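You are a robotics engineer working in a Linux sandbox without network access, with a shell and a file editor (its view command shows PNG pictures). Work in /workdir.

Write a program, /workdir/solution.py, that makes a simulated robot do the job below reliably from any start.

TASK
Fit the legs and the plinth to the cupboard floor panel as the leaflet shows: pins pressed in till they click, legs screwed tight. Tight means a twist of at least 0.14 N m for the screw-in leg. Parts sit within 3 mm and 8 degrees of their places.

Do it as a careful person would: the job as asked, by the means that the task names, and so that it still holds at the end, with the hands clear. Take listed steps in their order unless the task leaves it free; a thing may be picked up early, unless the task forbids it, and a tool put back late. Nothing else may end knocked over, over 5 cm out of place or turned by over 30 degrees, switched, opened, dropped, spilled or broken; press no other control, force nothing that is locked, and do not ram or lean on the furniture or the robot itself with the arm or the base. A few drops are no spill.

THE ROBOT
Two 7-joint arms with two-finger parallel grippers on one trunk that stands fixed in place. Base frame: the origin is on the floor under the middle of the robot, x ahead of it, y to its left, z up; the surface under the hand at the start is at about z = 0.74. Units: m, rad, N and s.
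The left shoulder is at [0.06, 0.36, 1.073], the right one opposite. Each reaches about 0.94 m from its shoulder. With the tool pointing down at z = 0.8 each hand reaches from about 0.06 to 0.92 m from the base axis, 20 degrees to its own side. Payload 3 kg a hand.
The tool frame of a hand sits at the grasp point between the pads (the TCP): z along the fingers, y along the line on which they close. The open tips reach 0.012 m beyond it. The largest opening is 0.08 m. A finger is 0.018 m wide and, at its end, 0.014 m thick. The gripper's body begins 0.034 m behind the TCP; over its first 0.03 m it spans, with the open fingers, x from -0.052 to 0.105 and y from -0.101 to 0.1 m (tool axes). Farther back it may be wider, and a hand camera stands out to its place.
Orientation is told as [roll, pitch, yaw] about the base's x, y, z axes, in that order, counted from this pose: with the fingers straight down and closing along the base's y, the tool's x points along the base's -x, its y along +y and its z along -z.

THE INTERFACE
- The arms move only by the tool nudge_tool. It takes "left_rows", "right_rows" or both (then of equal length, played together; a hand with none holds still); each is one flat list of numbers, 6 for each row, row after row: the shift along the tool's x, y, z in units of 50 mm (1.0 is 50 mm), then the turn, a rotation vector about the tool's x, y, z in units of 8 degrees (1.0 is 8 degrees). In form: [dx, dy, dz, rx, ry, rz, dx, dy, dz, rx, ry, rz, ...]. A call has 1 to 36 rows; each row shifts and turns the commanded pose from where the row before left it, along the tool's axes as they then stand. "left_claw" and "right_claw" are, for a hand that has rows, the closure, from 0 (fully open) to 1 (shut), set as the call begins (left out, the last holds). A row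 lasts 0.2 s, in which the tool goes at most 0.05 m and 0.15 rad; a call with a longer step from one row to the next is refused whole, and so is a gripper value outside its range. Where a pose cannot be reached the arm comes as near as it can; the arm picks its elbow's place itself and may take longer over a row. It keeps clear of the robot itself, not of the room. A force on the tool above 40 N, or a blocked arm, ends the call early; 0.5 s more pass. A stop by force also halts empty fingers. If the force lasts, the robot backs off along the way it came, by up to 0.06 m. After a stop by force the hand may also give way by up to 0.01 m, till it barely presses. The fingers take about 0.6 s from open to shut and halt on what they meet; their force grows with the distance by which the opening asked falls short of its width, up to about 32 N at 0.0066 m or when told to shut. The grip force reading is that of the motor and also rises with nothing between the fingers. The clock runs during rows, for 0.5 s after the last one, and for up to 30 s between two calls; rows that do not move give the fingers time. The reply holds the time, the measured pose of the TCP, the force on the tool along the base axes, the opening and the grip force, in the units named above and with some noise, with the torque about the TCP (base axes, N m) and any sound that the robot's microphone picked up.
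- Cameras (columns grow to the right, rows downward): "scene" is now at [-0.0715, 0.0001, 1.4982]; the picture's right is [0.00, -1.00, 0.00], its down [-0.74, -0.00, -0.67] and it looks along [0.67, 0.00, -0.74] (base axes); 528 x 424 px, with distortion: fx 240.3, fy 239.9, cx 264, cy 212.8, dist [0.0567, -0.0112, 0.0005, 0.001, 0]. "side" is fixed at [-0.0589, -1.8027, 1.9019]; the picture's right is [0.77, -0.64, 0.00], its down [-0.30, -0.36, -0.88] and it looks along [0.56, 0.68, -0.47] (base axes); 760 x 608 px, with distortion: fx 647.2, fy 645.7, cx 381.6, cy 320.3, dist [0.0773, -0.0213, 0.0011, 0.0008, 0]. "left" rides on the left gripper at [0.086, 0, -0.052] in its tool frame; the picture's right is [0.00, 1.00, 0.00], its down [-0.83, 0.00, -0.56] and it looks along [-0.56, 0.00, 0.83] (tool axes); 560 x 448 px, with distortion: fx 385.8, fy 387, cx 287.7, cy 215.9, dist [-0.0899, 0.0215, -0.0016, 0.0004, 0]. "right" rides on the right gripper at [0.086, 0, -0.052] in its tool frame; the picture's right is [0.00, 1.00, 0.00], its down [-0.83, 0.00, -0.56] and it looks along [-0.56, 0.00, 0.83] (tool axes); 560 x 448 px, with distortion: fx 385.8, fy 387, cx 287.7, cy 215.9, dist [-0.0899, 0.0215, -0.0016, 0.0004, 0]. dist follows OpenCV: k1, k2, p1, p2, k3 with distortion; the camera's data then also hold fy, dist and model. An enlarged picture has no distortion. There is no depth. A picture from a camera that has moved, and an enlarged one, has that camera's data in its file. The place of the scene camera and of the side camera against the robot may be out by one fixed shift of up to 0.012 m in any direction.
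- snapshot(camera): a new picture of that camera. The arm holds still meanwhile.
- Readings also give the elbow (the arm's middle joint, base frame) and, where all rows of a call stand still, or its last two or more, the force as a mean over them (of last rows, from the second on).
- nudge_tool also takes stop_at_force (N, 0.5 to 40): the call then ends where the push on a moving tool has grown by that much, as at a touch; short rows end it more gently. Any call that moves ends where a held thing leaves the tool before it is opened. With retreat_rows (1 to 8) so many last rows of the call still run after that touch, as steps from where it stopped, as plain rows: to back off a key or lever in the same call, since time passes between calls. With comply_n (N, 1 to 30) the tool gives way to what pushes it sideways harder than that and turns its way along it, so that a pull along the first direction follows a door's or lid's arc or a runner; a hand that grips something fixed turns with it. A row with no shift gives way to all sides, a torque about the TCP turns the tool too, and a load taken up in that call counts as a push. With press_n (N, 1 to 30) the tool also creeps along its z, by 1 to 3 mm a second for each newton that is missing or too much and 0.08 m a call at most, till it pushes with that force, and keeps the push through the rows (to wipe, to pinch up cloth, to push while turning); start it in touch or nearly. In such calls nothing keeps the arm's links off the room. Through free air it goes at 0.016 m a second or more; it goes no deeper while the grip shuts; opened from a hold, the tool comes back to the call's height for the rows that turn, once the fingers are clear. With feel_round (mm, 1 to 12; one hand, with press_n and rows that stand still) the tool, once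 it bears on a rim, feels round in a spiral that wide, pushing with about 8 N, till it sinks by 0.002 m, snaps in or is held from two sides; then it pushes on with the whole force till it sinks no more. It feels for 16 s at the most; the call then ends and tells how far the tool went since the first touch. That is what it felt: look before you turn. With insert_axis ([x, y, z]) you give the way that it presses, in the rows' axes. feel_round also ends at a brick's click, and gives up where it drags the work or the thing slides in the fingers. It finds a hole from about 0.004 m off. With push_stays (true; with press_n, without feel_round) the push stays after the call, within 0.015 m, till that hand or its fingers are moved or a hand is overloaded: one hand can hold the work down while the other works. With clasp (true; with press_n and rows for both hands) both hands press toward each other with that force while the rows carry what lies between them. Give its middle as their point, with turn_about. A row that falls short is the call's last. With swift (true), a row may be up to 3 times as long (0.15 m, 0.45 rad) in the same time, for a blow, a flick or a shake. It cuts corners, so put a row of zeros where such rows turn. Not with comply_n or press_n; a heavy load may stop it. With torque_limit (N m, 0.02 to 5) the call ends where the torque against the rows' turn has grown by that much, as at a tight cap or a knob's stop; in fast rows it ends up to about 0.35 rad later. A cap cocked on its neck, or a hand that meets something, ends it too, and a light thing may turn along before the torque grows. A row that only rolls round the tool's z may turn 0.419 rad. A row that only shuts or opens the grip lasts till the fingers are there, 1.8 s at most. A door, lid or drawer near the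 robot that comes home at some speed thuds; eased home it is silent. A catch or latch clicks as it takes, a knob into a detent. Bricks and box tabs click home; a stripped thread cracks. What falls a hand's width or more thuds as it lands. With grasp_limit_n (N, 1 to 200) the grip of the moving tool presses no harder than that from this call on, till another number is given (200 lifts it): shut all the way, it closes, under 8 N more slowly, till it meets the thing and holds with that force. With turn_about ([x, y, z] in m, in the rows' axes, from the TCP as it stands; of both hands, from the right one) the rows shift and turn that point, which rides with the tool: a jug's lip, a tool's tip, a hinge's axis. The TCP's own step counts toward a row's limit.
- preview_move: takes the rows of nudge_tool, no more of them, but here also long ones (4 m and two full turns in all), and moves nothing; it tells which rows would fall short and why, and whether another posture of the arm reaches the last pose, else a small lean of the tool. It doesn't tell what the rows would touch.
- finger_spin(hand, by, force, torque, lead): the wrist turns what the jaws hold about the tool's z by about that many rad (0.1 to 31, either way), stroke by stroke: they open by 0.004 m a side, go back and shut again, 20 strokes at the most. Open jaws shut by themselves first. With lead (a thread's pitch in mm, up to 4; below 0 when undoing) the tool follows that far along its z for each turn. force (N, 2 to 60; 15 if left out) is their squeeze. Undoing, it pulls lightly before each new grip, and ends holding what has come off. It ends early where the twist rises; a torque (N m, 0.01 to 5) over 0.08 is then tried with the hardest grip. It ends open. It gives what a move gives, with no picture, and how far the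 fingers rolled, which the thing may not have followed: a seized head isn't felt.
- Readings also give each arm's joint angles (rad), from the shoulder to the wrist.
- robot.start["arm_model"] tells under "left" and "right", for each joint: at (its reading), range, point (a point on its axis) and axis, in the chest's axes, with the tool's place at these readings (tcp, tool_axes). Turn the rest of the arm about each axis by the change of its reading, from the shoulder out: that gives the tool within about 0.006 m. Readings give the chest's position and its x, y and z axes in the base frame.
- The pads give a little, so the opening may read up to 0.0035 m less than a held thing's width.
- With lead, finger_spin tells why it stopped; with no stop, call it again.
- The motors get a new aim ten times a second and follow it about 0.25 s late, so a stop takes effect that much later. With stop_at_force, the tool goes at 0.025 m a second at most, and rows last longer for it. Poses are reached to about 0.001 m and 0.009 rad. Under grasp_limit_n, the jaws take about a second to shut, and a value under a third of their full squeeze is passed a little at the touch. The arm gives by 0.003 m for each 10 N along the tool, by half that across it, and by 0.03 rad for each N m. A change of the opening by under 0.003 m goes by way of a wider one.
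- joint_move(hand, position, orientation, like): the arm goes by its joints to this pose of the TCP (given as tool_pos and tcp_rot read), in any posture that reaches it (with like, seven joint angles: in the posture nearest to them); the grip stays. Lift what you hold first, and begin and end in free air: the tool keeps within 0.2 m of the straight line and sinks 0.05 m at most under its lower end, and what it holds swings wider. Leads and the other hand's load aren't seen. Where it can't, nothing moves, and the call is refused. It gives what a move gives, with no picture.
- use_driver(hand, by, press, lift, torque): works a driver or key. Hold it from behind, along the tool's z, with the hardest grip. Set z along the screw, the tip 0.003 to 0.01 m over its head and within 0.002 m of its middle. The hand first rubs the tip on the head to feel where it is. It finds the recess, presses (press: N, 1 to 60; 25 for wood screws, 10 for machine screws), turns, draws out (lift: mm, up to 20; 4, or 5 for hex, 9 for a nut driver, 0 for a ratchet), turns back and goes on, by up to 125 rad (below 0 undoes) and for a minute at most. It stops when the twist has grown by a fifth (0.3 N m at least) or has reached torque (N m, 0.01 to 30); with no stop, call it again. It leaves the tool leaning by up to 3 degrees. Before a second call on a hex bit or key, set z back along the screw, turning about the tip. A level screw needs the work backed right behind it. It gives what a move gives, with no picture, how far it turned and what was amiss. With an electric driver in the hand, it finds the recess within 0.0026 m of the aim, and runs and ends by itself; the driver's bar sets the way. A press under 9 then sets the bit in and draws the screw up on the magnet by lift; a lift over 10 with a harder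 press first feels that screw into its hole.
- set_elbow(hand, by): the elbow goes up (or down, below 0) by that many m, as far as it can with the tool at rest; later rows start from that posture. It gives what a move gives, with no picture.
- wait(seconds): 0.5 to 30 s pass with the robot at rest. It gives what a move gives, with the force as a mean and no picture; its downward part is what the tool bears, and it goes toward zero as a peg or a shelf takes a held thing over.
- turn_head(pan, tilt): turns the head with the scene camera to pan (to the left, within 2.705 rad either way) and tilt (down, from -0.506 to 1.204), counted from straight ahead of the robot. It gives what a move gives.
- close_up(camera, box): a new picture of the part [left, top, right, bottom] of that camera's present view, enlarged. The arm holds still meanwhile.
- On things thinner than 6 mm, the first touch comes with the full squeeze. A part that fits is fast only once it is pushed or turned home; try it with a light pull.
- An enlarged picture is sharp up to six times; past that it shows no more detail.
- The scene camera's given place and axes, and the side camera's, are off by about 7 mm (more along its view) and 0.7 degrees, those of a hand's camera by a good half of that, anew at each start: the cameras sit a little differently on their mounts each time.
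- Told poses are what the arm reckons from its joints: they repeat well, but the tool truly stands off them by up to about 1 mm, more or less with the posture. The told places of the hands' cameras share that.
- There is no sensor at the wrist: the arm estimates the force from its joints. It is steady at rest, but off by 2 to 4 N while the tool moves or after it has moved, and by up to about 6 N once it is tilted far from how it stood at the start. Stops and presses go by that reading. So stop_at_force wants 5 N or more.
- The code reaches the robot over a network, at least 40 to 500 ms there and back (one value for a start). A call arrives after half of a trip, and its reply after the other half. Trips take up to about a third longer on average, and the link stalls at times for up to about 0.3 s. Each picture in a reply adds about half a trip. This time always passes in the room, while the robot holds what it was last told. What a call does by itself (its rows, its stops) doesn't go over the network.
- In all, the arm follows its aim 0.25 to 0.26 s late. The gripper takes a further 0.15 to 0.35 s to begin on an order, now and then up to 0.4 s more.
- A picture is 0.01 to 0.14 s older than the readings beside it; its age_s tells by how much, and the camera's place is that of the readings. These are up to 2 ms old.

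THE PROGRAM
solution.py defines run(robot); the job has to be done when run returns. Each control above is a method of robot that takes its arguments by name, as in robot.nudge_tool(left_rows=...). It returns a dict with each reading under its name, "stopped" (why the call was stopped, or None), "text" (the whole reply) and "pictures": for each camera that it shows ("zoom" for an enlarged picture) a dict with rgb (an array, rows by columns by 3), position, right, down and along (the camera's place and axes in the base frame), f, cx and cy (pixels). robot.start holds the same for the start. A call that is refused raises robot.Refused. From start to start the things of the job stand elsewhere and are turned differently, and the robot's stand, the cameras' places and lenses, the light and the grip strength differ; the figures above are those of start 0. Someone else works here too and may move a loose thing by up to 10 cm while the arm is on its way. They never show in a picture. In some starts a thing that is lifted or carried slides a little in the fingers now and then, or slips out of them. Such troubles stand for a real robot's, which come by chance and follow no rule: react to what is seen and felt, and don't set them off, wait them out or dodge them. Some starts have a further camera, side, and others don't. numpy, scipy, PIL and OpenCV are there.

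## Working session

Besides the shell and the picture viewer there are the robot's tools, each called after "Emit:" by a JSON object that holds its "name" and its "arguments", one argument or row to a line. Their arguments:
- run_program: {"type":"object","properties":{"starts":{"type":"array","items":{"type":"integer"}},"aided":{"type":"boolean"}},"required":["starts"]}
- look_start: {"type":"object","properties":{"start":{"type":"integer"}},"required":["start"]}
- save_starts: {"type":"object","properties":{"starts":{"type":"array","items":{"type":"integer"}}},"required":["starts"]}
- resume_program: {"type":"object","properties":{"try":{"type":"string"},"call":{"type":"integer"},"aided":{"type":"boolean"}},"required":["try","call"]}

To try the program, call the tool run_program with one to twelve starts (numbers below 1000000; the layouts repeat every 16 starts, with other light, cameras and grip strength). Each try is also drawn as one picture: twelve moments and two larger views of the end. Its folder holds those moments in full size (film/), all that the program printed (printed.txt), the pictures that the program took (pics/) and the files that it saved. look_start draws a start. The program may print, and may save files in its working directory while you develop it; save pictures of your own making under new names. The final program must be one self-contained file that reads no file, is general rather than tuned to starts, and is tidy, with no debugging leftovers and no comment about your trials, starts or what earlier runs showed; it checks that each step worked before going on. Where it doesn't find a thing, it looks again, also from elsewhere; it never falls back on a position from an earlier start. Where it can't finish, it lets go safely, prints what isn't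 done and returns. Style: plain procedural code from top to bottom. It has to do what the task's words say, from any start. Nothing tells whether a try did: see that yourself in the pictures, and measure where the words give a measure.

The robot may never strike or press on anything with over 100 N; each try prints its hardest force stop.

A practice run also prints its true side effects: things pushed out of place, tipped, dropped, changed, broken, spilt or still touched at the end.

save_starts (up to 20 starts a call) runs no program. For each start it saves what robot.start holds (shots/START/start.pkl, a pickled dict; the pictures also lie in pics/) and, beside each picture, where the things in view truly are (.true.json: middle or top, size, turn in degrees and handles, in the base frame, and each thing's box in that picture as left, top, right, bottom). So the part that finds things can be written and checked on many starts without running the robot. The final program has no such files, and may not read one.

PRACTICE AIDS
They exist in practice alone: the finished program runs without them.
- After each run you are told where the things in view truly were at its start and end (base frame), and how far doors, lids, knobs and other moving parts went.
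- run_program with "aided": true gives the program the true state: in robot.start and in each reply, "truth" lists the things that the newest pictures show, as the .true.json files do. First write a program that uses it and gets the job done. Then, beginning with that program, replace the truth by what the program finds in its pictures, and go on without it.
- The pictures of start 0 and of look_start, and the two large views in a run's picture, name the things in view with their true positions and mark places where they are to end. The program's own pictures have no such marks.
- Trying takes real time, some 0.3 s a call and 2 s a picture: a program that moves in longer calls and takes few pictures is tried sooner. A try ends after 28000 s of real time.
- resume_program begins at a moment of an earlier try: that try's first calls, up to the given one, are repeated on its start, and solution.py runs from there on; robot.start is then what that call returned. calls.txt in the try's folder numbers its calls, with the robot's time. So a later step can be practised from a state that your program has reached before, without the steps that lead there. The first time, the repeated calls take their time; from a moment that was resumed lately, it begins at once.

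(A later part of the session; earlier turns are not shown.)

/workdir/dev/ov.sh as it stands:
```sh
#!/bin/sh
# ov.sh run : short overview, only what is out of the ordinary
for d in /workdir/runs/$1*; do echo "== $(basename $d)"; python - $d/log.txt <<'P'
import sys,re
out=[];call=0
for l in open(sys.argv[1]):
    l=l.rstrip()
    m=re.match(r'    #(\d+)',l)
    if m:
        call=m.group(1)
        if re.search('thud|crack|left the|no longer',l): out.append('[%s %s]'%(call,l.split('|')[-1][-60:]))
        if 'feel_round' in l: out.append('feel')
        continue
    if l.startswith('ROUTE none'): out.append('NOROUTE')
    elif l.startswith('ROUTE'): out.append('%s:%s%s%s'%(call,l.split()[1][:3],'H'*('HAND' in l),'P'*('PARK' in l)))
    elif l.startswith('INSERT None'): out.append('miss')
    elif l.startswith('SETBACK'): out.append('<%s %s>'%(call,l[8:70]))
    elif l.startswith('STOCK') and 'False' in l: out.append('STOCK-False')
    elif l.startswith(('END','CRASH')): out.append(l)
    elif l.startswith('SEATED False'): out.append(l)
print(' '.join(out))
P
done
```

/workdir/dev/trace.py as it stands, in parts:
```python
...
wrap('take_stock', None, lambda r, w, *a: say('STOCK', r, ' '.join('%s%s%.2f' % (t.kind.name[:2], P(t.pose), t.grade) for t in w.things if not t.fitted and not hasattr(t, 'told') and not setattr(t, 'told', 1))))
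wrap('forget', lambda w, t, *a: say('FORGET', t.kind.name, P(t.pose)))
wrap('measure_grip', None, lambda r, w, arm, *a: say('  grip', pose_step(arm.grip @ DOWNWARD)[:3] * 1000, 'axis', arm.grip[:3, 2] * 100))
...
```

Emit:
{"name": "run_program", "arguments": {
  "starts": [16,17,18,19,20,21,22,23]
}}

```text
start 16: the program ran to its end; ended at 1405 s after 519 calls; force stops 0; side effects: none; picture: runs/020_start16/film.png
truly, at the start (base frame, m): leg socket middle [0.475, 0.336, 0.767], turned -86.0 degrees; leg socket middle [0.448, 0.205, 0.768], turned -38.0 degrees; leg socket middle [0.583, 0.334, 0.767], turned -93.0 degrees; leg socket middle [0.657, 0.234, 0.764], turned 33.0 degrees; grey ring clip middle [0.718, 0.361, 0.747], turned -75.0 degrees; grey ring clip middle [0.778, 0.248, 0.747], turned -137.0 degrees; short oak plinth middle [0.747, 0.03, 0.789], turned -90.0 degrees; orange locking pin middle [0.713, -0.109, 0.747], turned -94.0 degrees; orange locking pin middle [0.835, 0.063, 0.754], turned 147.0 degrees; orange locking pin middle [0.465, -0.33, 0.754], turned 150.0 degrees; orange locking pin middle [0.773, -0.15, 0.754], turned 134.0 degrees; screw-in leg middle [0.439, -0.046, 0.784], turned -172.0 degrees; screw-in leg middle [0.46, -0.275, 0.789], turned -90.0 degrees; screw-in leg middle [0.435, 0.079, 0.784], turned 5.0 degrees; screw-in leg middle [0.608, -0.288, 0.784], turned 81.0 degrees; oil bottle middle [0.62, -0.403, 0.753], turned -86.0 degrees
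truly, at the end (base frame, m): leg socket middle [0.539, -0.075, 0.769], turned -90.0 degrees; leg socket middle [0.643, -0.075, 0.769], turned 91.0 degrees; leg socket middle [0.643, 0.135, 0.769], turned 91.0 degrees; leg socket middle [0.54, 0.135, 0.769], turned -90.0 degrees; grey ring clip middle [0.519, -0.075, 0.77], turned -90.0 degrees; grey ring clip middle [0.519, 0.135, 0.77], turned -90.0 degrees; short oak plinth middle [0.481, 0.029, 0.807], turned -90.0 degrees; orange locking pin middle [0.567, 0.135, 0.762], turned 56.0 degrees; orange locking pin middle [0.616, -0.075, 0.761], turned -138.0 degrees; orange locking pin middle [0.567, -0.075, 0.761], turned -46.0 degrees; screw-in leg middle [0.53, 0.135, 0.814], turned -14.0 degrees; screw-in leg middle [0.53, -0.075, 0.814], turned 121.0 degrees; screw-in leg middle [0.653, 0.135, 0.814], turned -141.0 degrees; screw-in leg middle [0.653, -0.075, 0.814], turned 135.0 degrees; repair wax middle [0.46, -0.4, 0.751], turned -82.0 degrees; peg carton middle [0.54, -0.4, 0.753], turned -95.0 degrees
Setback: something has been moved

start 17: the program ran to its end; ended at 349 s after 165 calls; force stops 0; side effects: none; picture: runs/020_start17/film.png
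truly, at the start (base frame, m): leg socket middle [0.525, 0.286, 0.767], turned -86.0 degrees; leg socket middle [0.479, 0.112, 0.765], turned -73.0 degrees; leg socket middle [0.832, 0.209, 0.762], turned 39.0 degrees; leg socket middle [0.594, 0.148, 0.769], turned -103.0 degrees; grey ring clip middle [0.855, 0.299, 0.747], turned -93.0 degrees; grey ring clip middle [0.73, 0.188, 0.747], turned -142.0 degrees; short oak plinth middle [0.797, -0.02, 0.789], turned -90.0 degrees; orange locking pin middle [0.707, -0.123, 0.759], turned -41.0 degrees; orange locking pin middle [0.837, -0.243, 0.754], turned -87.0 degrees; orange locking pin middle [0.695, -0.345, 0.754], turned -178.0 degrees; screw-in leg middle [0.459, -0.189, 0.784], turned -141.0 degrees; screw-in leg middle [0.812, -0.341, 0.784], turned 79.0 degrees; screw-in leg middle [0.681, -0.187, 0.784], turned 47.0 degrees; screw-in leg middle [0.6, -0.325, 0.789], turned -90.0 degrees; repair wax middle [0.51, -0.45, 0.751], turned -82.0 degrees; peg carton middle [0.59, -0.45, 0.753], turned -95.0 degrees
truly, at the end (base frame, m): leg socket middle [0.59, 0.085, 0.769], turned -90.0 degrees; leg socket middle [0.59, -0.125, 0.769], turned -89.0 degrees; leg socket middle [0.832, 0.209, 0.762], turned 39.0 degrees; leg socket middle [0.694, 0.085, 0.769], turned 91.0 degrees; grey ring clip middle [0.855, 0.299, 0.747], turned -93.0 degrees; grey ring clip middle [0.73, 0.188, 0.747], turned -142.0 degrees; short oak plinth middle [0.797, -0.02, 0.789], turned -90.0 degrees; orange locking pin middle [0.759, 0.001, 0.747], turned -8.0 degrees; orange locking pin middle [0.837, -0.243, 0.754], turned -87.0 degrees; orange locking pin middle [0.695, -0.345, 0.754], turned -178.0 degrees; screw-in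 leg middle [0.459, -0.189, 0.784], turned -141.0 degrees; screw-in leg middle [0.812, -0.341, 0.784], turned 79.0 degrees; screw-in leg middle [0.483, -0.018, 0.784], turned -41.0 degrees; screw-in leg middle [0.6, -0.325, 0.789], turned -90.0 degrees; oil bottle middle [0.67, -0.453, 0.753], turned -86.0 degrees; peg carton middle [0.59, -0.45, 0.753], turned -95.0 degrees
Setback: a pin has slipped out of the right hand
CRASH

start 18: the program ran to its end; ended at 1255 s after 479 calls; force stops 0; side effects: none; picture: runs/020_start18/film.png
truly, at the start (base frame, m): leg socket middle [0.475, 0.336, 0.767], turned -86.0 degrees; leg socket middle [0.437, 0.131, 0.767], turned -76.0 degrees; leg socket middle [0.583, 0.334, 0.767], turned -93.0 degrees; leg socket middle [0.582, 0.249, 0.767], turned -84.0 degrees; grey ring clip middle [0.767, 0.367, 0.747], turned 165.0 degrees; grey ring clip middle [0.766, 0.27, 0.747], turned -73.0 degrees; short oak plinth middle [0.747, 0.03, 0.789], turned -90.0 degrees; orange locking pin middle [0.77, -0.276, 0.754], turned 70.0 degrees; orange locking pin middle [0.702, 0.031, 0.754], turned -176.0 degrees; screw-in leg middle [0.46, -0.188, 0.789], turned -90.0 degrees; screw-in leg middle [0.46, -0.275, 0.789], turned -90.0 degrees; screw-in leg middle [0.442, -0.053, 0.784], turned 83.0 degrees; screw-in leg middle [0.634, -0.299, 0.784], turned 167.0 degrees; peg carton middle [0.54, -0.4, 0.753], turned -95.0 degrees; repair wax middle [0.46, -0.4, 0.751], turned -82.0 degrees; oil bottle middle [0.62, -0.403, 0.753], turned -86.0 degrees
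truly, at the end (base frame, m): leg socket middle [0.643, -0.075, 0.769], turned 90.0 degrees; leg socket middle [0.539, -0.075, 0.769], turned -90.0 degrees; leg socket middle [0.539, 0.135, 0.769], turned -90.0 degrees; leg socket middle [0.643, 0.135, 0.769], turned 90.0 degrees; grey ring clip middle [0.519, 0.134, 0.77], turned -89.0 degrees; grey ring clip middle [0.518, -0.075, 0.77], turned -89.0 degrees; short oak plinth middle [0.481, 0.029, 0.807], turned -90.0 degrees; orange locking pin middle [0.616, -0.075, 0.761], turned 98.0 degrees; orange locking pin middle [0.567, -0.075, 0.761], turned -142.0 degrees; orange locking pin middle [0.567, 0.135, 0.762], turned 71.0 degrees; screw-in leg middle [0.653, -0.075, 0.814], turned 61.0 degrees; screw-in leg middle [0.53, 0.135, 0.814], turned -100.0 degrees; screw-in leg middle [0.653, 0.135, 0.814], turned 125.0 degrees; screw-in leg middle [0.53, -0.075, 0.814], turned -142.0 degrees; repair wax middle [0.46, -0.4, 0.751], turned -82.0 degrees; peg carton middle [0.54, -0.4, 0.753], turned -95.0 degrees
truly, parts that move: spares box right front ear turns from 90 (shut) to 0 (open) degrees: -0 at the start, -0 to -0 on the way, -0 at the end

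start 19: the program ran to its end; ended at 1445 s after 523 calls; force stops 0; side effects: none; picture: runs/020_start19/film.png
truly, at the start (base frame, m): leg socket middle [0.525, 0.286, 0.767], turned -86.0 degrees; leg socket middle [0.525, 0.197, 0.767], turned -95.0 degrees; leg socket middle [0.633, 0.284, 0.767], turned -93.0 degrees; leg socket middle [0.632, 0.199, 0.767], turned -84.0 degrees; grey ring clip middle [0.761, 0.229, 0.747], turned 131.0 degrees; grey ring clip middle [0.864, 0.205, 0.747], turned 180.0 degrees; short oak plinth middle [0.797, -0.02, 0.789], turned -90.0 degrees; orange locking pin middle [0.516, -0.32, 0.759], turned -9.0 degrees; orange locking pin middle [0.733, -0.196, 0.754], turned 71.0 degrees; orange locking pin middle [0.47, -0.101, 0.754], turned 24.0 degrees; screw-in leg middle [0.487, -0.159, 0.784], turned -171.0 degrees; screw-in leg middle [0.469, -0.038, 0.784], turned -107.0 degrees; screw-in leg middle [0.48, 0.065, 0.784], turned 50.0 degrees; screw-in leg middle [0.746, -0.341, 0.784], turned 99.0 degrees; peg carton middle [0.59, -0.45, 0.753], turned -95.0 degrees; repair wax middle [0.51, -0.45, 0.751], turned -82.0 degrees
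truly, at the end (base frame, m): leg socket middle [0.693, 0.085, 0.769], turned 90.0 degrees; leg socket middle [0.694, -0.125, 0.769], turned 90.0 degrees; leg socket middle [0.59, -0.125, 0.769], turned -89.0 degrees; leg socket middle [0.589, 0.085, 0.769], turned -91.0 degrees; grey ring clip middle [0.568, 0.085, 0.77], turned -91.0 degrees; grey ring clip middle [0.569, -0.125, 0.77], turned -91.0 degrees; short oak plinth middle [0.531, -0.021, 0.807], turned -90.0 degrees; orange locking pin middle [0.617, -0.125, 0.761], turned -147.0 degrees; orange locking pin middle [0.666, -0.125, 0.762], turned 11.0 degrees; orange locking pin middle [0.666, 0.085, 0.762], turned 149.0 degrees; screw-in leg middle [0.703, -0.125, 0.814], turned -13.0 degrees; screw-in leg middle [0.58, 0.085, 0.814], turned 113.0 degrees; screw-in leg middle [0.703, 0.085, 0.814], turned -96.0 degrees; screw-in leg middle [0.58, -0.125, 0.814], turned -172.0 degrees; repair wax middle [0.51, -0.45, 0.751], turned -82.0 degrees; peg carton middle [0.59, -0.45, 0.753], turned -95.0 degrees
Setback: the right hand was stopped on its way: stopped in row 3 (right hand): the held thing left the tool; the commanded pose is now the measured one

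start 20: the program ran to its end; ended at 1312 s after 508 calls; force stops 0; side effects: none; picture: runs/020_start20/film.png
truly, at the start (base frame, m): leg socket middle [0.405, 0.201, 0.763], turned -162.0 degrees; leg socket middle [0.531, 0.108, 0.769], turned -47.0 degrees; leg socket middle [0.664, 0.158, 0.764], turned 65.0 degrees; leg socket middle [0.43, -0.048, 0.764], turned -142.0 degrees; grey ring clip middle [0.791, 0.16, 0.747], turned 57.0 degrees; grey ring clip middle [0.803, 0.28, 0.747], turned 104.0 degrees; short oak plinth middle [0.747, -0.07, 0.789], turned -90.0 degrees; orange locking pin middle [0.439, -0.435, 0.754], turned 107.0 degrees; orange locking pin middle [0.695, -0.244, 0.747], turned 175.0 degrees; orange locking pin middle [0.402, -0.265, 0.754], turned -9.0 degrees; orange locking pin middle [0.806, -0.009, 0.754], turned -172.0 degrees; screw-in leg middle [0.432, -0.181, 0.784], turned -56.0 degrees; screw-in leg middle [0.46, -0.375, 0.789], turned -90.0 degrees; screw-in leg middle [0.55, -0.288, 0.789], turned -90.0 degrees; screw-in leg middle [0.605, -0.37, 0.784], turned -51.0 degrees; peg carton middle [0.54, -0.5, 0.753], turned -95.0 degrees
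truly, at the end (base frame, m): leg socket middle [0.539, -0.175, 0.769], turned -91.0 degrees; leg socket middle [0.539, 0.035, 0.769], turned -90.0 degrees; leg socket middle [0.643, 0.035, 0.769], turned 89.0 degrees; leg socket middle [0.644, -0.175, 0.769], turned 90.0 degrees; grey ring clip middle [0.518, 0.035, 0.77], turned -90.0 degrees; grey ring clip middle [0.519, -0.175, 0.77], turned -89.0 degrees; short oak plinth middle [0.481, -0.071, 0.807], turned -90.0 degrees; orange locking pin middle [0.616, -0.175, 0.761], turned -5.0 degrees; orange locking pin middle [0.567, -0.175, 0.762], turned -42.0 degrees; orange locking pin middle [0.567, 0.035, 0.762], turned -128.0 degrees; orange locking pin middle [0.616, 0.035, 0.762], turned -37.0 degrees; screw-in leg middle [0.53, 0.035, 0.814], turned -13.0 degrees; screw-in leg middle [0.653, 0.035, 0.814], turned 115.0 degrees; screw-in leg middle [0.53, -0.175, 0.814], turned -44.0 degrees; screw-in leg middle [0.653, -0.175, 0.814], turned 29.0 degrees; repair wax middle [0.46, -0.5, 0.751], turned -82.0 degrees

start 21: the program ran to its end; ended at 1299 s after 489 calls; force stops 0; side effects: none; picture: runs/020_start21/film.png
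truly, at the start (base frame, m): leg socket middle [0.454, 0.366, 0.761], turned -8.0 degrees; leg socket middle [0.525, 0.247, 0.767], turned -95.0 degrees; leg socket middle [0.48, 0.144, 0.762], turned 49.0 degrees; leg socket middle [0.481, 0.04, 0.765], turned -47.0 degrees; grey ring clip middle [0.811, 0.36, 0.747], turned -80.0 degrees; grey ring clip middle [0.736, 0.256, 0.747], turned 17.0 degrees; short oak plinth middle [0.86, 0.051, 0.789], turned 100.0 degrees; orange locking pin middle [0.746, -0.272, 0.754], turned -120.0 degrees; orange locking pin middle [0.771, -0.075, 0.754], turned 132.0 degrees; orange locking pin middle [0.654, -0.162, 0.754], turned -146.0 degrees; orange locking pin middle [0.835, -0.175, 0.747], turned -81.0 degrees; screw-in leg middle [0.57, -0.123, 0.781], turned -151.0 degrees; screw-in leg middle [0.51, -0.275, 0.789], turned -90.0 degrees; screw-in leg middle [0.477, -0.079, 0.784], turned -97.0 degrees; screw-in leg middle [0.656, -0.286, 0.784], turned 52.0 degrees; peg carton middle [0.59, -0.4, 0.753], turned -95.0 degrees
truly, at the end (base frame, m): leg socket middle [0.589, 0.135, 0.769], turned -91.0 degrees; leg socket middle [0.694, 0.135, 0.769], turned 91.0 degrees; leg socket middle [0.589, -0.075, 0.769], turned -91.0 degrees; leg socket middle [0.693, -0.075, 0.769], turned 91.0 degrees; grey ring clip middle [0.569, -0.076, 0.77], turned -89.0 degrees; grey ring clip middle [0.569, 0.134, 0.77], turned -89.0 degrees; short oak plinth middle [0.531, 0.029, 0.807], turned -90.0 degrees; orange locking pin middle [0.617, -0.075, 0.762], turned -142.0 degrees; orange locking pin middle [0.666, -0.075, 0.761], turned 149.0 degrees; orange locking pin middle [0.666, 0.135, 0.761], turned -117.0 degrees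; screw-in leg middle [0.703, 0.135, 0.814], turned -13.0 degrees; screw-in leg middle [0.58, -0.075, 0.814], turned -22.0 degrees; screw-in leg middle [0.58, 0.135, 0.814], turned -130.0 degrees; screw-in leg middle [0.703, -0.075, 0.814], turned 104.0 degrees; repair wax middle [0.51, -0.4, 0.751], turned -82.0 degrees; peg carton middle [0.59, -0.4, 0.753], turned -95.0 degrees

start 22: the program ran to its end; ended at 1302 s after 503 calls; force stops 0; side effects: none; picture: runs/020_start22/film.png
truly, at the start (base frame, m): leg socket middle [0.475, 0.436, 0.767], turned -86.0 degrees; leg socket middle [0.43, 0.257, 0.761], turned 156.0 degrees; leg socket middle [0.58, 0.492, 0.762], turned -10.0 degrees; leg socket middle [0.638, 0.301, 0.769], turned 36.0 degrees; grey ring clip middle [0.698, 0.452, 0.747], turned -76.0 degrees; grey ring clip middle [0.784, 0.362, 0.747], turned -158.0 degrees; short oak plinth middle [0.747, 0.13, 0.789], turned -90.0 degrees; orange locking pin middle [0.792, 0.206, 0.754], turned 57.0 degrees; orange locking pin middle [0.611, -0.082, 0.754], turned -133.0 degrees; orange locking pin middle [0.744, -0.052, 0.754], turned 24.0 degrees; orange locking pin middle [0.816, 0.046, 0.754], turned 48.0 degrees; screw-in leg middle [0.545, -0.017, 0.776], turned 29.0 degrees; screw-in leg middle [0.609, -0.21, 0.784], turned 83.0 degrees; screw-in leg middle [0.736, -0.205, 0.784], turned 14.0 degrees; screw-in leg middle [0.417, 0.051, 0.784], turned 157.0 degrees; oil bottle middle [0.62, -0.303, 0.753], turned -86.0 degrees
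truly, at the end (base frame, m): leg socket middle [0.54, 0.235, 0.769], turned -89.0 degrees; leg socket middle [0.643, 0.025, 0.769], turned 91.0 degrees; leg socket middle [0.54, 0.025, 0.769], turned -91.0 degrees; leg socket middle [0.643, 0.235, 0.769], turned 91.0 degrees; grey ring clip middle [0.519, 0.025, 0.77], turned -91.0 degrees; grey ring clip middle [0.519, 0.234, 0.77], turned -90.0 degrees; short oak plinth middle [0.482, 0.129, 0.807], turned -90.0 degrees; orange locking pin middle [0.567, 0.235, 0.761], turned -112.0 degrees; orange locking pin middle [0.616, 0.025, 0.761], turned -166.0 degrees; orange locking pin middle [0.616, 0.235, 0.762], turned 155.0 degrees; orange locking pin middle [0.567, 0.025, 0.762], turned 42.0 degrees; screw-in leg middle [0.53, 0.235, 0.814], turned 105.0 degrees; screw-in leg middle [0.653, 0.025, 0.814], turned 123.0 degrees; screw-in leg middle [0.53, 0.025, 0.814], turned 79.0 degrees; screw-in leg middle [0.653, 0.235, 0.814], turned -2.0 degrees; spares box right front ear middle [0.484, -0.451, 0.741], turned to -0.0 degrees (shut 90.0, open 0.0)
truly, parts that move: spares box right front ear turns from 90 (shut) to 0 (open) degrees: -0 at the start, -0 to -0 on the way, -0 at the end

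start 23: the program ran to its end; ended at 1438 s after 611 calls; force stops 0; side effects: none; picture: runs/020_start23/film.png
truly, at the start (base frame, m): leg socket middle [0.646, 0.079, 0.769], turned 129.0 degrees; leg socket middle [0.424, 0.089, 0.761], turned 88.0 degrees; leg socket middle [0.578, 0.36, 0.761], turned 10.0 degrees; leg socket middle [0.582, 0.199, 0.767], turned -84.0 degrees; grey ring clip middle [0.696, 0.219, 0.747], turned -55.0 degrees; grey ring clip middle [0.803, 0.228, 0.747], turned -68.0 degrees; short oak plinth middle [0.747, -0.02, 0.789], turned -90.0 degrees; orange locking pin middle [0.815, -0.072, 0.754], turned 157.0 degrees; orange locking pin middle [0.589, -0.378, 0.754], turned -8.0 degrees; orange locking pin middle [0.478, -0.381, 0.754], turned 37.0 degrees; orange locking pin middle [0.644, -0.372, 0.754], turned 165.0 degrees; screw-in leg middle [0.46, -0.238, 0.789], turned -90.0 degrees; screw-in leg middle [0.46, -0.325, 0.789], turned -90.0 degrees; screw-in leg middle [0.55, -0.238, 0.789], turned -90.0 degrees; screw-in leg middle [0.395, -0.133, 0.784], turned 153.0 degrees; repair wax middle [0.46, -0.45, 0.751], turned -82.0 degrees
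truly, at the end (base frame, m): leg socket middle [0.644, 0.085, 0.769], turned 89.0 degrees; leg socket middle [0.644, -0.125, 0.769], turned 90.0 degrees; leg socket middle [0.539, -0.125, 0.769], turned -90.0 degrees; leg socket middle [0.54, 0.085, 0.769], turned -90.0 degrees; grey ring clip middle [0.519, -0.125, 0.77], turned -90.0 degrees; grey ring clip middle [0.518, 0.085, 0.77], turned -91.0 degrees; short oak plinth middle [0.48, -0.02, 0.807], turned -90.0 degrees; orange locking pin middle [0.567, -0.125, 0.762], turned -7.0 degrees; orange locking pin middle [0.616, 0.085, 0.761], turned 61.0 degrees; orange locking pin middle [0.567, 0.085, 0.761], turned 143.0 degrees; orange locking pin middle [0.616, -0.125, 0.761], turned -104.0 degrees; screw-in leg middle [0.53, -0.125, 0.814], turned 71.0 degrees; screw-in leg middle [0.653, 0.084, 0.814], turned 120.0 degrees; screw-in leg middle [0.653, -0.125, 0.814], turned -20.0 degrees; screw-in leg middle [0.53, 0.085, 0.814], turned 103.0 degrees; repair wax middle [0.46, -0.45, 0.751], turned -82.0 degrees
Setback: the left hand doesn't reach its aim
Setback: a clip doesn't sit right
Setback: a clip doesn't sit right
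Setback: a clip isn't where it was
Setback: the right hand got no hold of a clip
```

```bash
cd /workdir; dev/ov.sh 020; tail -25 runs/020_start17/log.txt | cut -c1-200; grep -l leant runs/020*/log.txt
```

```text
== 020_start16
52:soc <55 something has been moved> 64:soc 90:soc 115:soc 137:soc 160:pin feel 186:legP 207:pin feel 232:pliP 252:pin feel 278:pinP 295:pinH feel 339:cli 364:cli 391:leg 415:leg 440:leg 467:leg 490:pli END real 1474 cpu 133 calls 519
== 020_start17
51:soc feel 78:soc 103:soc 129:legP 150:pinP [163 ng left the tool; the commanded pose is now the measured one] <163 a pin has slipped out of the right hand> CRASH Traceback (most recent call last): END real 514 cpu 80 calls 165
== 020_start18
52:soc 81:soc 103:soc 127:soc feel miss 157:pin feel 183:pin feel 206:pinP 227:pin feel 249:pliP 266:pin feel 288:cli 315:cli 338:leg 373:leg 399:leg 425:leg 452:pli END real 1389 cpu 117 calls 479
== 020_start19
51:soc 78:soc 100:soc 123:soc 146:pin feel miss feel miss feel [191 ng left the tool; the commanded pose is now the measured one] <191 the right hand was stopped on its way: stopped in row 3 (right> 194:pin feel 218:pinP 237:pin feel 263:pliP 286:pin feel 311:cli 336:cliP 355:cli 382:leg 415:leg 451:leg 474:leg 497:pli END real 1553 cpu 133 calls 523
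== 020_start20
53:soc 76:soc 101:soc 127:soc 154:pin feel 182:legP 204:pin feel 232:pliP 249:pin feel 273:pinH feel 315:cli 337:cli 362:leg feel 394:leg 421:leg 447:leg feel 481:pli END real 1440 cpu 129 calls 508
== 020_start21
52:soc 78:soc feel 105:soc feel 131:legP 150:soc 176:pin feel 198:pin feel 222:pin feel 244:pinP 262:pinH feel 301:cli 323:cli 347:leg 371:leg 404:leg 435:leg 458:pli END real 1386 cpu 113 calls 489
== 020_start22
53:soc 76:soc 99:soc 123:legHP 160:soc 182:pin feel 205:pin feel 228:pliP 246:pin feel 274:pin feel 299:cli 321:cli 344:leg 372:leg 403:leg feel 434:leg feel 460:pli miss END real 1433 cpu 117 calls 503
== 020_start23
52:soc 75:soc 97:soc 121:soc 147:pin feel feel 174:pin feel 199:legP 216:pin feel 239:pliP 257:pin feel 284:cli 311:cliP 331:cli <347 the left hand doesn't reach its aim> 358:cli SEATED False clip [ 1.3 -1.3  1.8  0.1 -0.2 -0.1] <383 a clip doesn't sit right> 387:cli SEATED False clip [-3.7 -3.7 -1.6 -0.1 -0.5  1.3] <409 a clip doesn't sit right> 413:cli <416 a clip isn't where it was> 426:cli <435 the right hand got no hold of a clip> 444:cli 467:leg 494:leg 523:leg 552:leg 584:pli END real 1492 cpu 129 calls 611
  refit pin grade 0.96 (63.6,-102.0,65.0 t22.2 y176.4) moved [ 0.8  1.  -0.8  0.  -1.6 -3.6]
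  grip [ 3.7  0.7 12.3] axis [-48.7   1.9 -87.3]
    #163 347s r nudge_ rows=26 (27.8,-68.1,120.4 t15.9 y-114.2) F [ 0.3  0.8 -1.3] o0.0 heard: thud | stopped in row 15 (right hand): the held thing left the tool; the commanded pose is now the measur
SETBACK a pin has slipped out of the right hand
    #164 348s r wait seconds=0.5 (27.6,-67.6,120.7 t15.8 y-114.2) F [ 0.6  1.6 -1.2] o0.0 
    #165 349s r wait seconds=0.5 (27.6,-67.6,120.7 t15.8 y-114.2) F [ 0.6  1.6 -1.3] o0.0 
CRASH Traceback (most recent call last):
  File "solution.py", line 2019, in run
    if 'arm_model' in robot.start and robot.start['time'] < 0.5: _run(STATE.robot)
                                                                 ~~~~^^^^^^^^^^^^^
  File "solution.py", line 1931, in run
    assemble(world)
    ~~~~~~~~^^^^^^^
  File "solution.py", line 1898, in assemble
    recover(world)
    ~~~~~~~^^^^^^^
  File "solution.py", line 1853, in recover
    forget(world, arm.held, dropped=True)
    ~~~~~~^^^^^^^^^^^^^^^^^^^^^^^^^^^^^^^
  File "solution.py", line 1980, in g
    if before: before(*a, **k)
               ~~~~~~^^^^^^^^^
TypeError: <lambda>() got an unexpected keyword argument 'dropped'

END real 514 cpu 80 calls 165
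```

View /workdir/runs/020_start20/film.png

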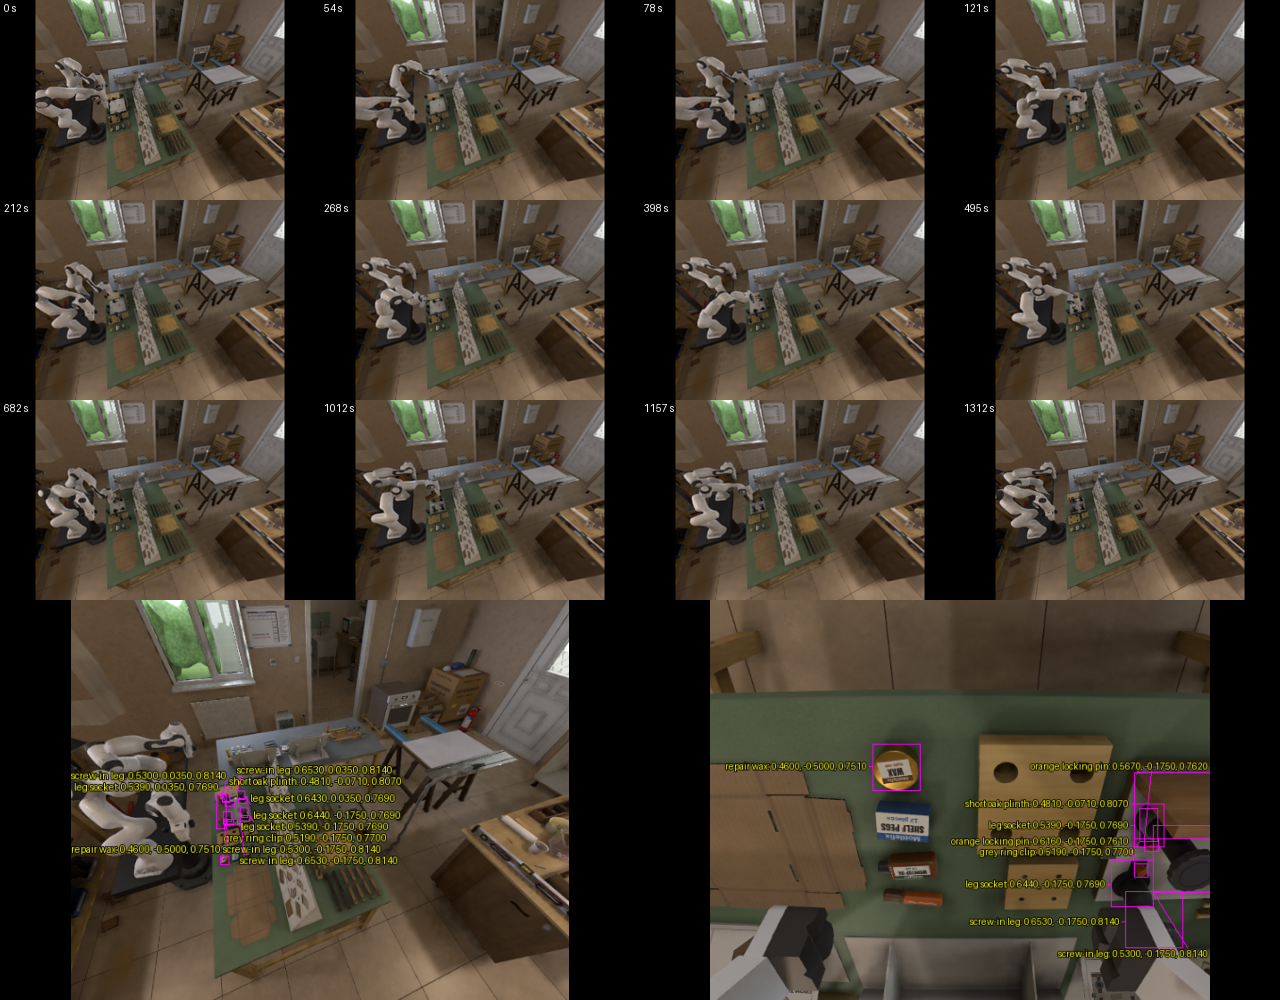

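```bash
cd /workdir; sed -i "s/wrap('forget', lambda w, t, \*a:/wrap('forget', lambda w, t, *a, **k:/" dev/trace.py; cat dev/t_pins.py; python dev/t_pins.py pin 020
```

```text
import re,glob,sys,numpy as np
kind=sys.argv[1]
for f in sorted(sum([glob.glob(f'/workdir/runs/{r}*/log.txt') for r in sys.argv[2:]],[])):
    L=open(f).read().split('\n');cur=None
    for i,l in enumerate(L):
        if l.startswith('ROUTE'): cur=l.split()[1];first=True
        if l.startswith('  grip'): grip=re.sub(' +',' ',l[7:])
        if l.startswith('  lineup') and cur==kind and first:
            first=False;m=[float(x) for x in re.findall(r'-?\d+\.\d',l)];j=i+1;feel=0;stop=None;held=None
            while not L[j].startswith(('INSERT','SETBACK')):
                p=re.search(r'(\w) nudge.*\((\S+),(\S+),(\S+) t(\S+) y(\S+)\)',L[j])
                if p:
                    v=np.array([float(x) for x in p.groups()[1:]]);hand=p.group(1)
                    if 'stop_at_force=7' in L[j]: stop=v;before=prev
                    if 'press_n' in L[j]: end=v
                    prev=v
                feel+='feel_round' in L[j]
                if 'held at' in L[j]: held=[float(x) for x in re.findall(r'-?\d+\.\d',L[j])]
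                j+=1
            if stop is None or held is None: continue
            a=np.radians(stop[4]);R=np.array([[np.cos(a),np.sin(a)],[-np.sin(a),np.cos(a)]])
            print(f.split('/')[3][-2:],hand,'t%2.0f'%stop[3],'yaw%5.0f'%stop[4],'drop %4.1f'%(before[2]-stop[2]),'feel',feel,L[j][7:12],'end-aim(tool xy)',(R@(np.array(held[:2])-m[:2])).round(1),'z',held[2],'drift',(R@(stop[:2]-before[:2])).round(1),grip)
16 l t15 yaw -178 drop 11.9 feel 1 click end-aim(tool xy) [-1.7 -0. ] z 4.8 drift [-0.8 -0.7] [-2.1 -0.6 17.1] axis [ 27. 1.3 -96.3]
16 r t 0 yaw -180 drop 11.2 feel 1 click end-aim(tool xy) [-1.1 -0.5] z 4.4 drift [ 0.4 -0.1] [-0.9 1. 15.6] axis [ 0.3 -0.1 -100. ]
16 r t 1 yaw  -10 drop  4.4 feel 1 click end-aim(tool xy) [-0.3 -1. ] z 5.2 drift [-0.2  0.4] [-0.1 1. 16.1] axis [ -1.6 0. -100. ]
16 l t 1 yaw  -10 drop  6.6 feel 1 click end-aim(tool xy) [-0.4  1.1] z 4.8 drift [-0.2  0.4] [ 0.4 -0.3 14.6] axis [ -2.2 0.2 -100. ]
18 r t 0 yaw  179 drop 11.7 feel 1 click end-aim(tool xy) [-1.8 -0.3] z 2.5 drift [-0.3 -0. ] [-0.7 0.9 15.5] axis [ 0.7 0.3 -100. ]
18 r t 1 yaw  -11 drop  6.2 feel 1 click end-aim(tool xy) [ 0.5 -0. ] z 4.8 drift [-0.   0.2] [-0.4 1. 16.3] axis [ -0.9 0.9 -100. ]
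18 l t 0 yaw -180 drop 15.1 feel 1 click end-aim(tool xy) [ 0.2 -0.6] z 3.7 drift [-0.4 -0.3] [ 0.2 -0.2 15.2] axis [ 0.9 0.2 -100. ]
18 l t 0 yaw  -11 drop  9.8 feel 1 click end-aim(tool xy) [-0.1  0.8] z 6.4 drift [-0.4  0.7] [ 0.4 -0. 16.6] axis [ 0.3 -0.3 -100. ]
19 r t 0 yaw -180 drop 12.2 feel 1 None end-aim(tool xy) [-2.9 -1.3] z 7.5 drift [-0.1 -0.6] [-0.4 0.1 15.9] axis [ 0.7 -0.1 -100. ]
19 r t 0 yaw   -9 drop 14.8 feel 1 click end-aim(tool xy) [0.8 0. ] z 4.7 drift [ 0.2 -0.8] [ 0.3 -0.1 18.9] axis [ 0.2 0.7 -100. ]
19 r t 0 yaw -180 drop 12.6 feel 1 click end-aim(tool xy) [-3.8 -1.3] z 5.3 drift [-0.9 -0.4] [-0.2 0.2 15.4] axis [ 0.2 -0.2 -100. ]
19 r t15 yaw   10 drop 12.7 feel 1 click end-aim(tool xy) [0.9 0.7] z 3.5 drift [-0.1  0.8] [-1.9 -0.1 20. ] axis [ 25.6 1.1 -96.7]
20 r t15 yaw   10 drop 15.5 feel 1 click end-aim(tool xy) [ 0.4 -0.9] z 4.3 drift [-1.3 -0.9] [-2.4 0.7 16.2] axis [ 25.7 0.7 -96.6]
20 r t 0 yaw  180 drop 11.2 feel 1 click end-aim(tool xy) [-0.8  1. ] z 4.8 drift [-0.7  0.7] [ 0.8 0.5 15.6] axis [ -0.5 -0.1 -100. ]
20 r t15 yaw  169 drop 11.5 feel 1 click end-aim(tool xy) [-0.7 -1.9] z 4.4 drift [-0.7 -0. ] [-1.8 1.4 18.1] axis [ 25.9 -1. -96.6]
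20 l t14 yaw -159 drop 12.6 feel 1 click end-aim(tool xy) [-1.   0.6] z 4.3 drift [-0.5  0.1] [-2.1 -0.2 17.9] axis [ 25.2 0.1 -96.8]
21 r t 2 yaw  -10 drop 12.6 feel 1 click end-aim(tool xy) [ 1.  -0.4] z 3.2 drift [-0.2 -0.5] [-0.1 -0.1 15.5] axis [ -3.4 0. -99.9]
21 r t 0 yaw  180 drop 15.2 feel 1 click end-aim(tool xy) [-0.1  0.2] z 4.8 drift [-0.5  0.4] [-0.6 0.1 17.1] axis [ 0.6 -0.4 -100. ]
21 r t 1 yaw  -11 drop 15.6 feel 1 click end-aim(tool xy) [1.4 1.9] z 2.4 drift [-0.3  1.7] [ 0.4 -0.5 19.9] axis [ 1.3 1. -100. ]
21 l t 0 yaw -179 drop 10.9 feel 1 click end-aim(tool xy) [-2.4 -0.4] z 3.5 drift [-0.5 -1.1] [ 0.5 -0.5 15.8] axis [ -0.4 0.4 -100. ]
22 r t 0 yaw  179 drop 15.3 feel 1 click end-aim(tool xy) [-1.5 -0.6] z 5.0 drift [-0.1  0.1] [-0.1 -0. 16. ] axis [ 0.9 -0.1 -100. ]
22 l t16 yaw -179 drop 10.5 feel 1 click end-aim(tool xy) [-1.1  0.9] z 4.7 drift [-0.3  0.3] [-3.2 -0.2 17.5] axis [ 27.2 0.7 -96.2]
22 l t 1 yaw  -10 drop  6.8 feel 1 click end-aim(tool xy) [-0.1 -0.2] z 5.1 drift [0.6 0.1] [-0.3 -0.2 16.3] axis [ 0.8 0.1 -100. ]
22 l t16 yaw    0 drop 16.0 feel 1 click end-aim(tool xy) [-2.1  1.1] z 5.6 drift [-0.4  1.3] [-2.1 -0.2 17.8] axis [ 27. 0.8 -96.3]
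23 r t 0 yaw  180 drop  4.6 feel 2 click end-aim(tool xy) [-0.   0.7] z 5.1 drift [ 0.6 -0.9] [ 0.8 -0.4 15.6] axis [ 0.7 0.1 -100. ]
23 r t 0 yaw  180 drop 14.3 feel 1 click end-aim(tool xy) [-2.3 -0.8] z 5.5 drift [-1.1 -0. ] [ 0.6 -0.3 15.5] axis [ 0.2 -0.3 -100. ]
23 r t 0 yaw  -10 drop  4.2 feel 1 click end-aim(tool xy) [-0.   0.8] z 5.1 drift [ 0.4 -0.3] [-0.1 0.2 15.3] axis [ 0.3 -1.1 -100. ]
23 r t15 yaw -159 drop 11.2 feel 1 click end-aim(tool xy) [-2.2  0.6] z 4.6 drift [0.3 0.7] [-3. -0.6 19.3] axis [ 26.8 1.2 -96.3]
```

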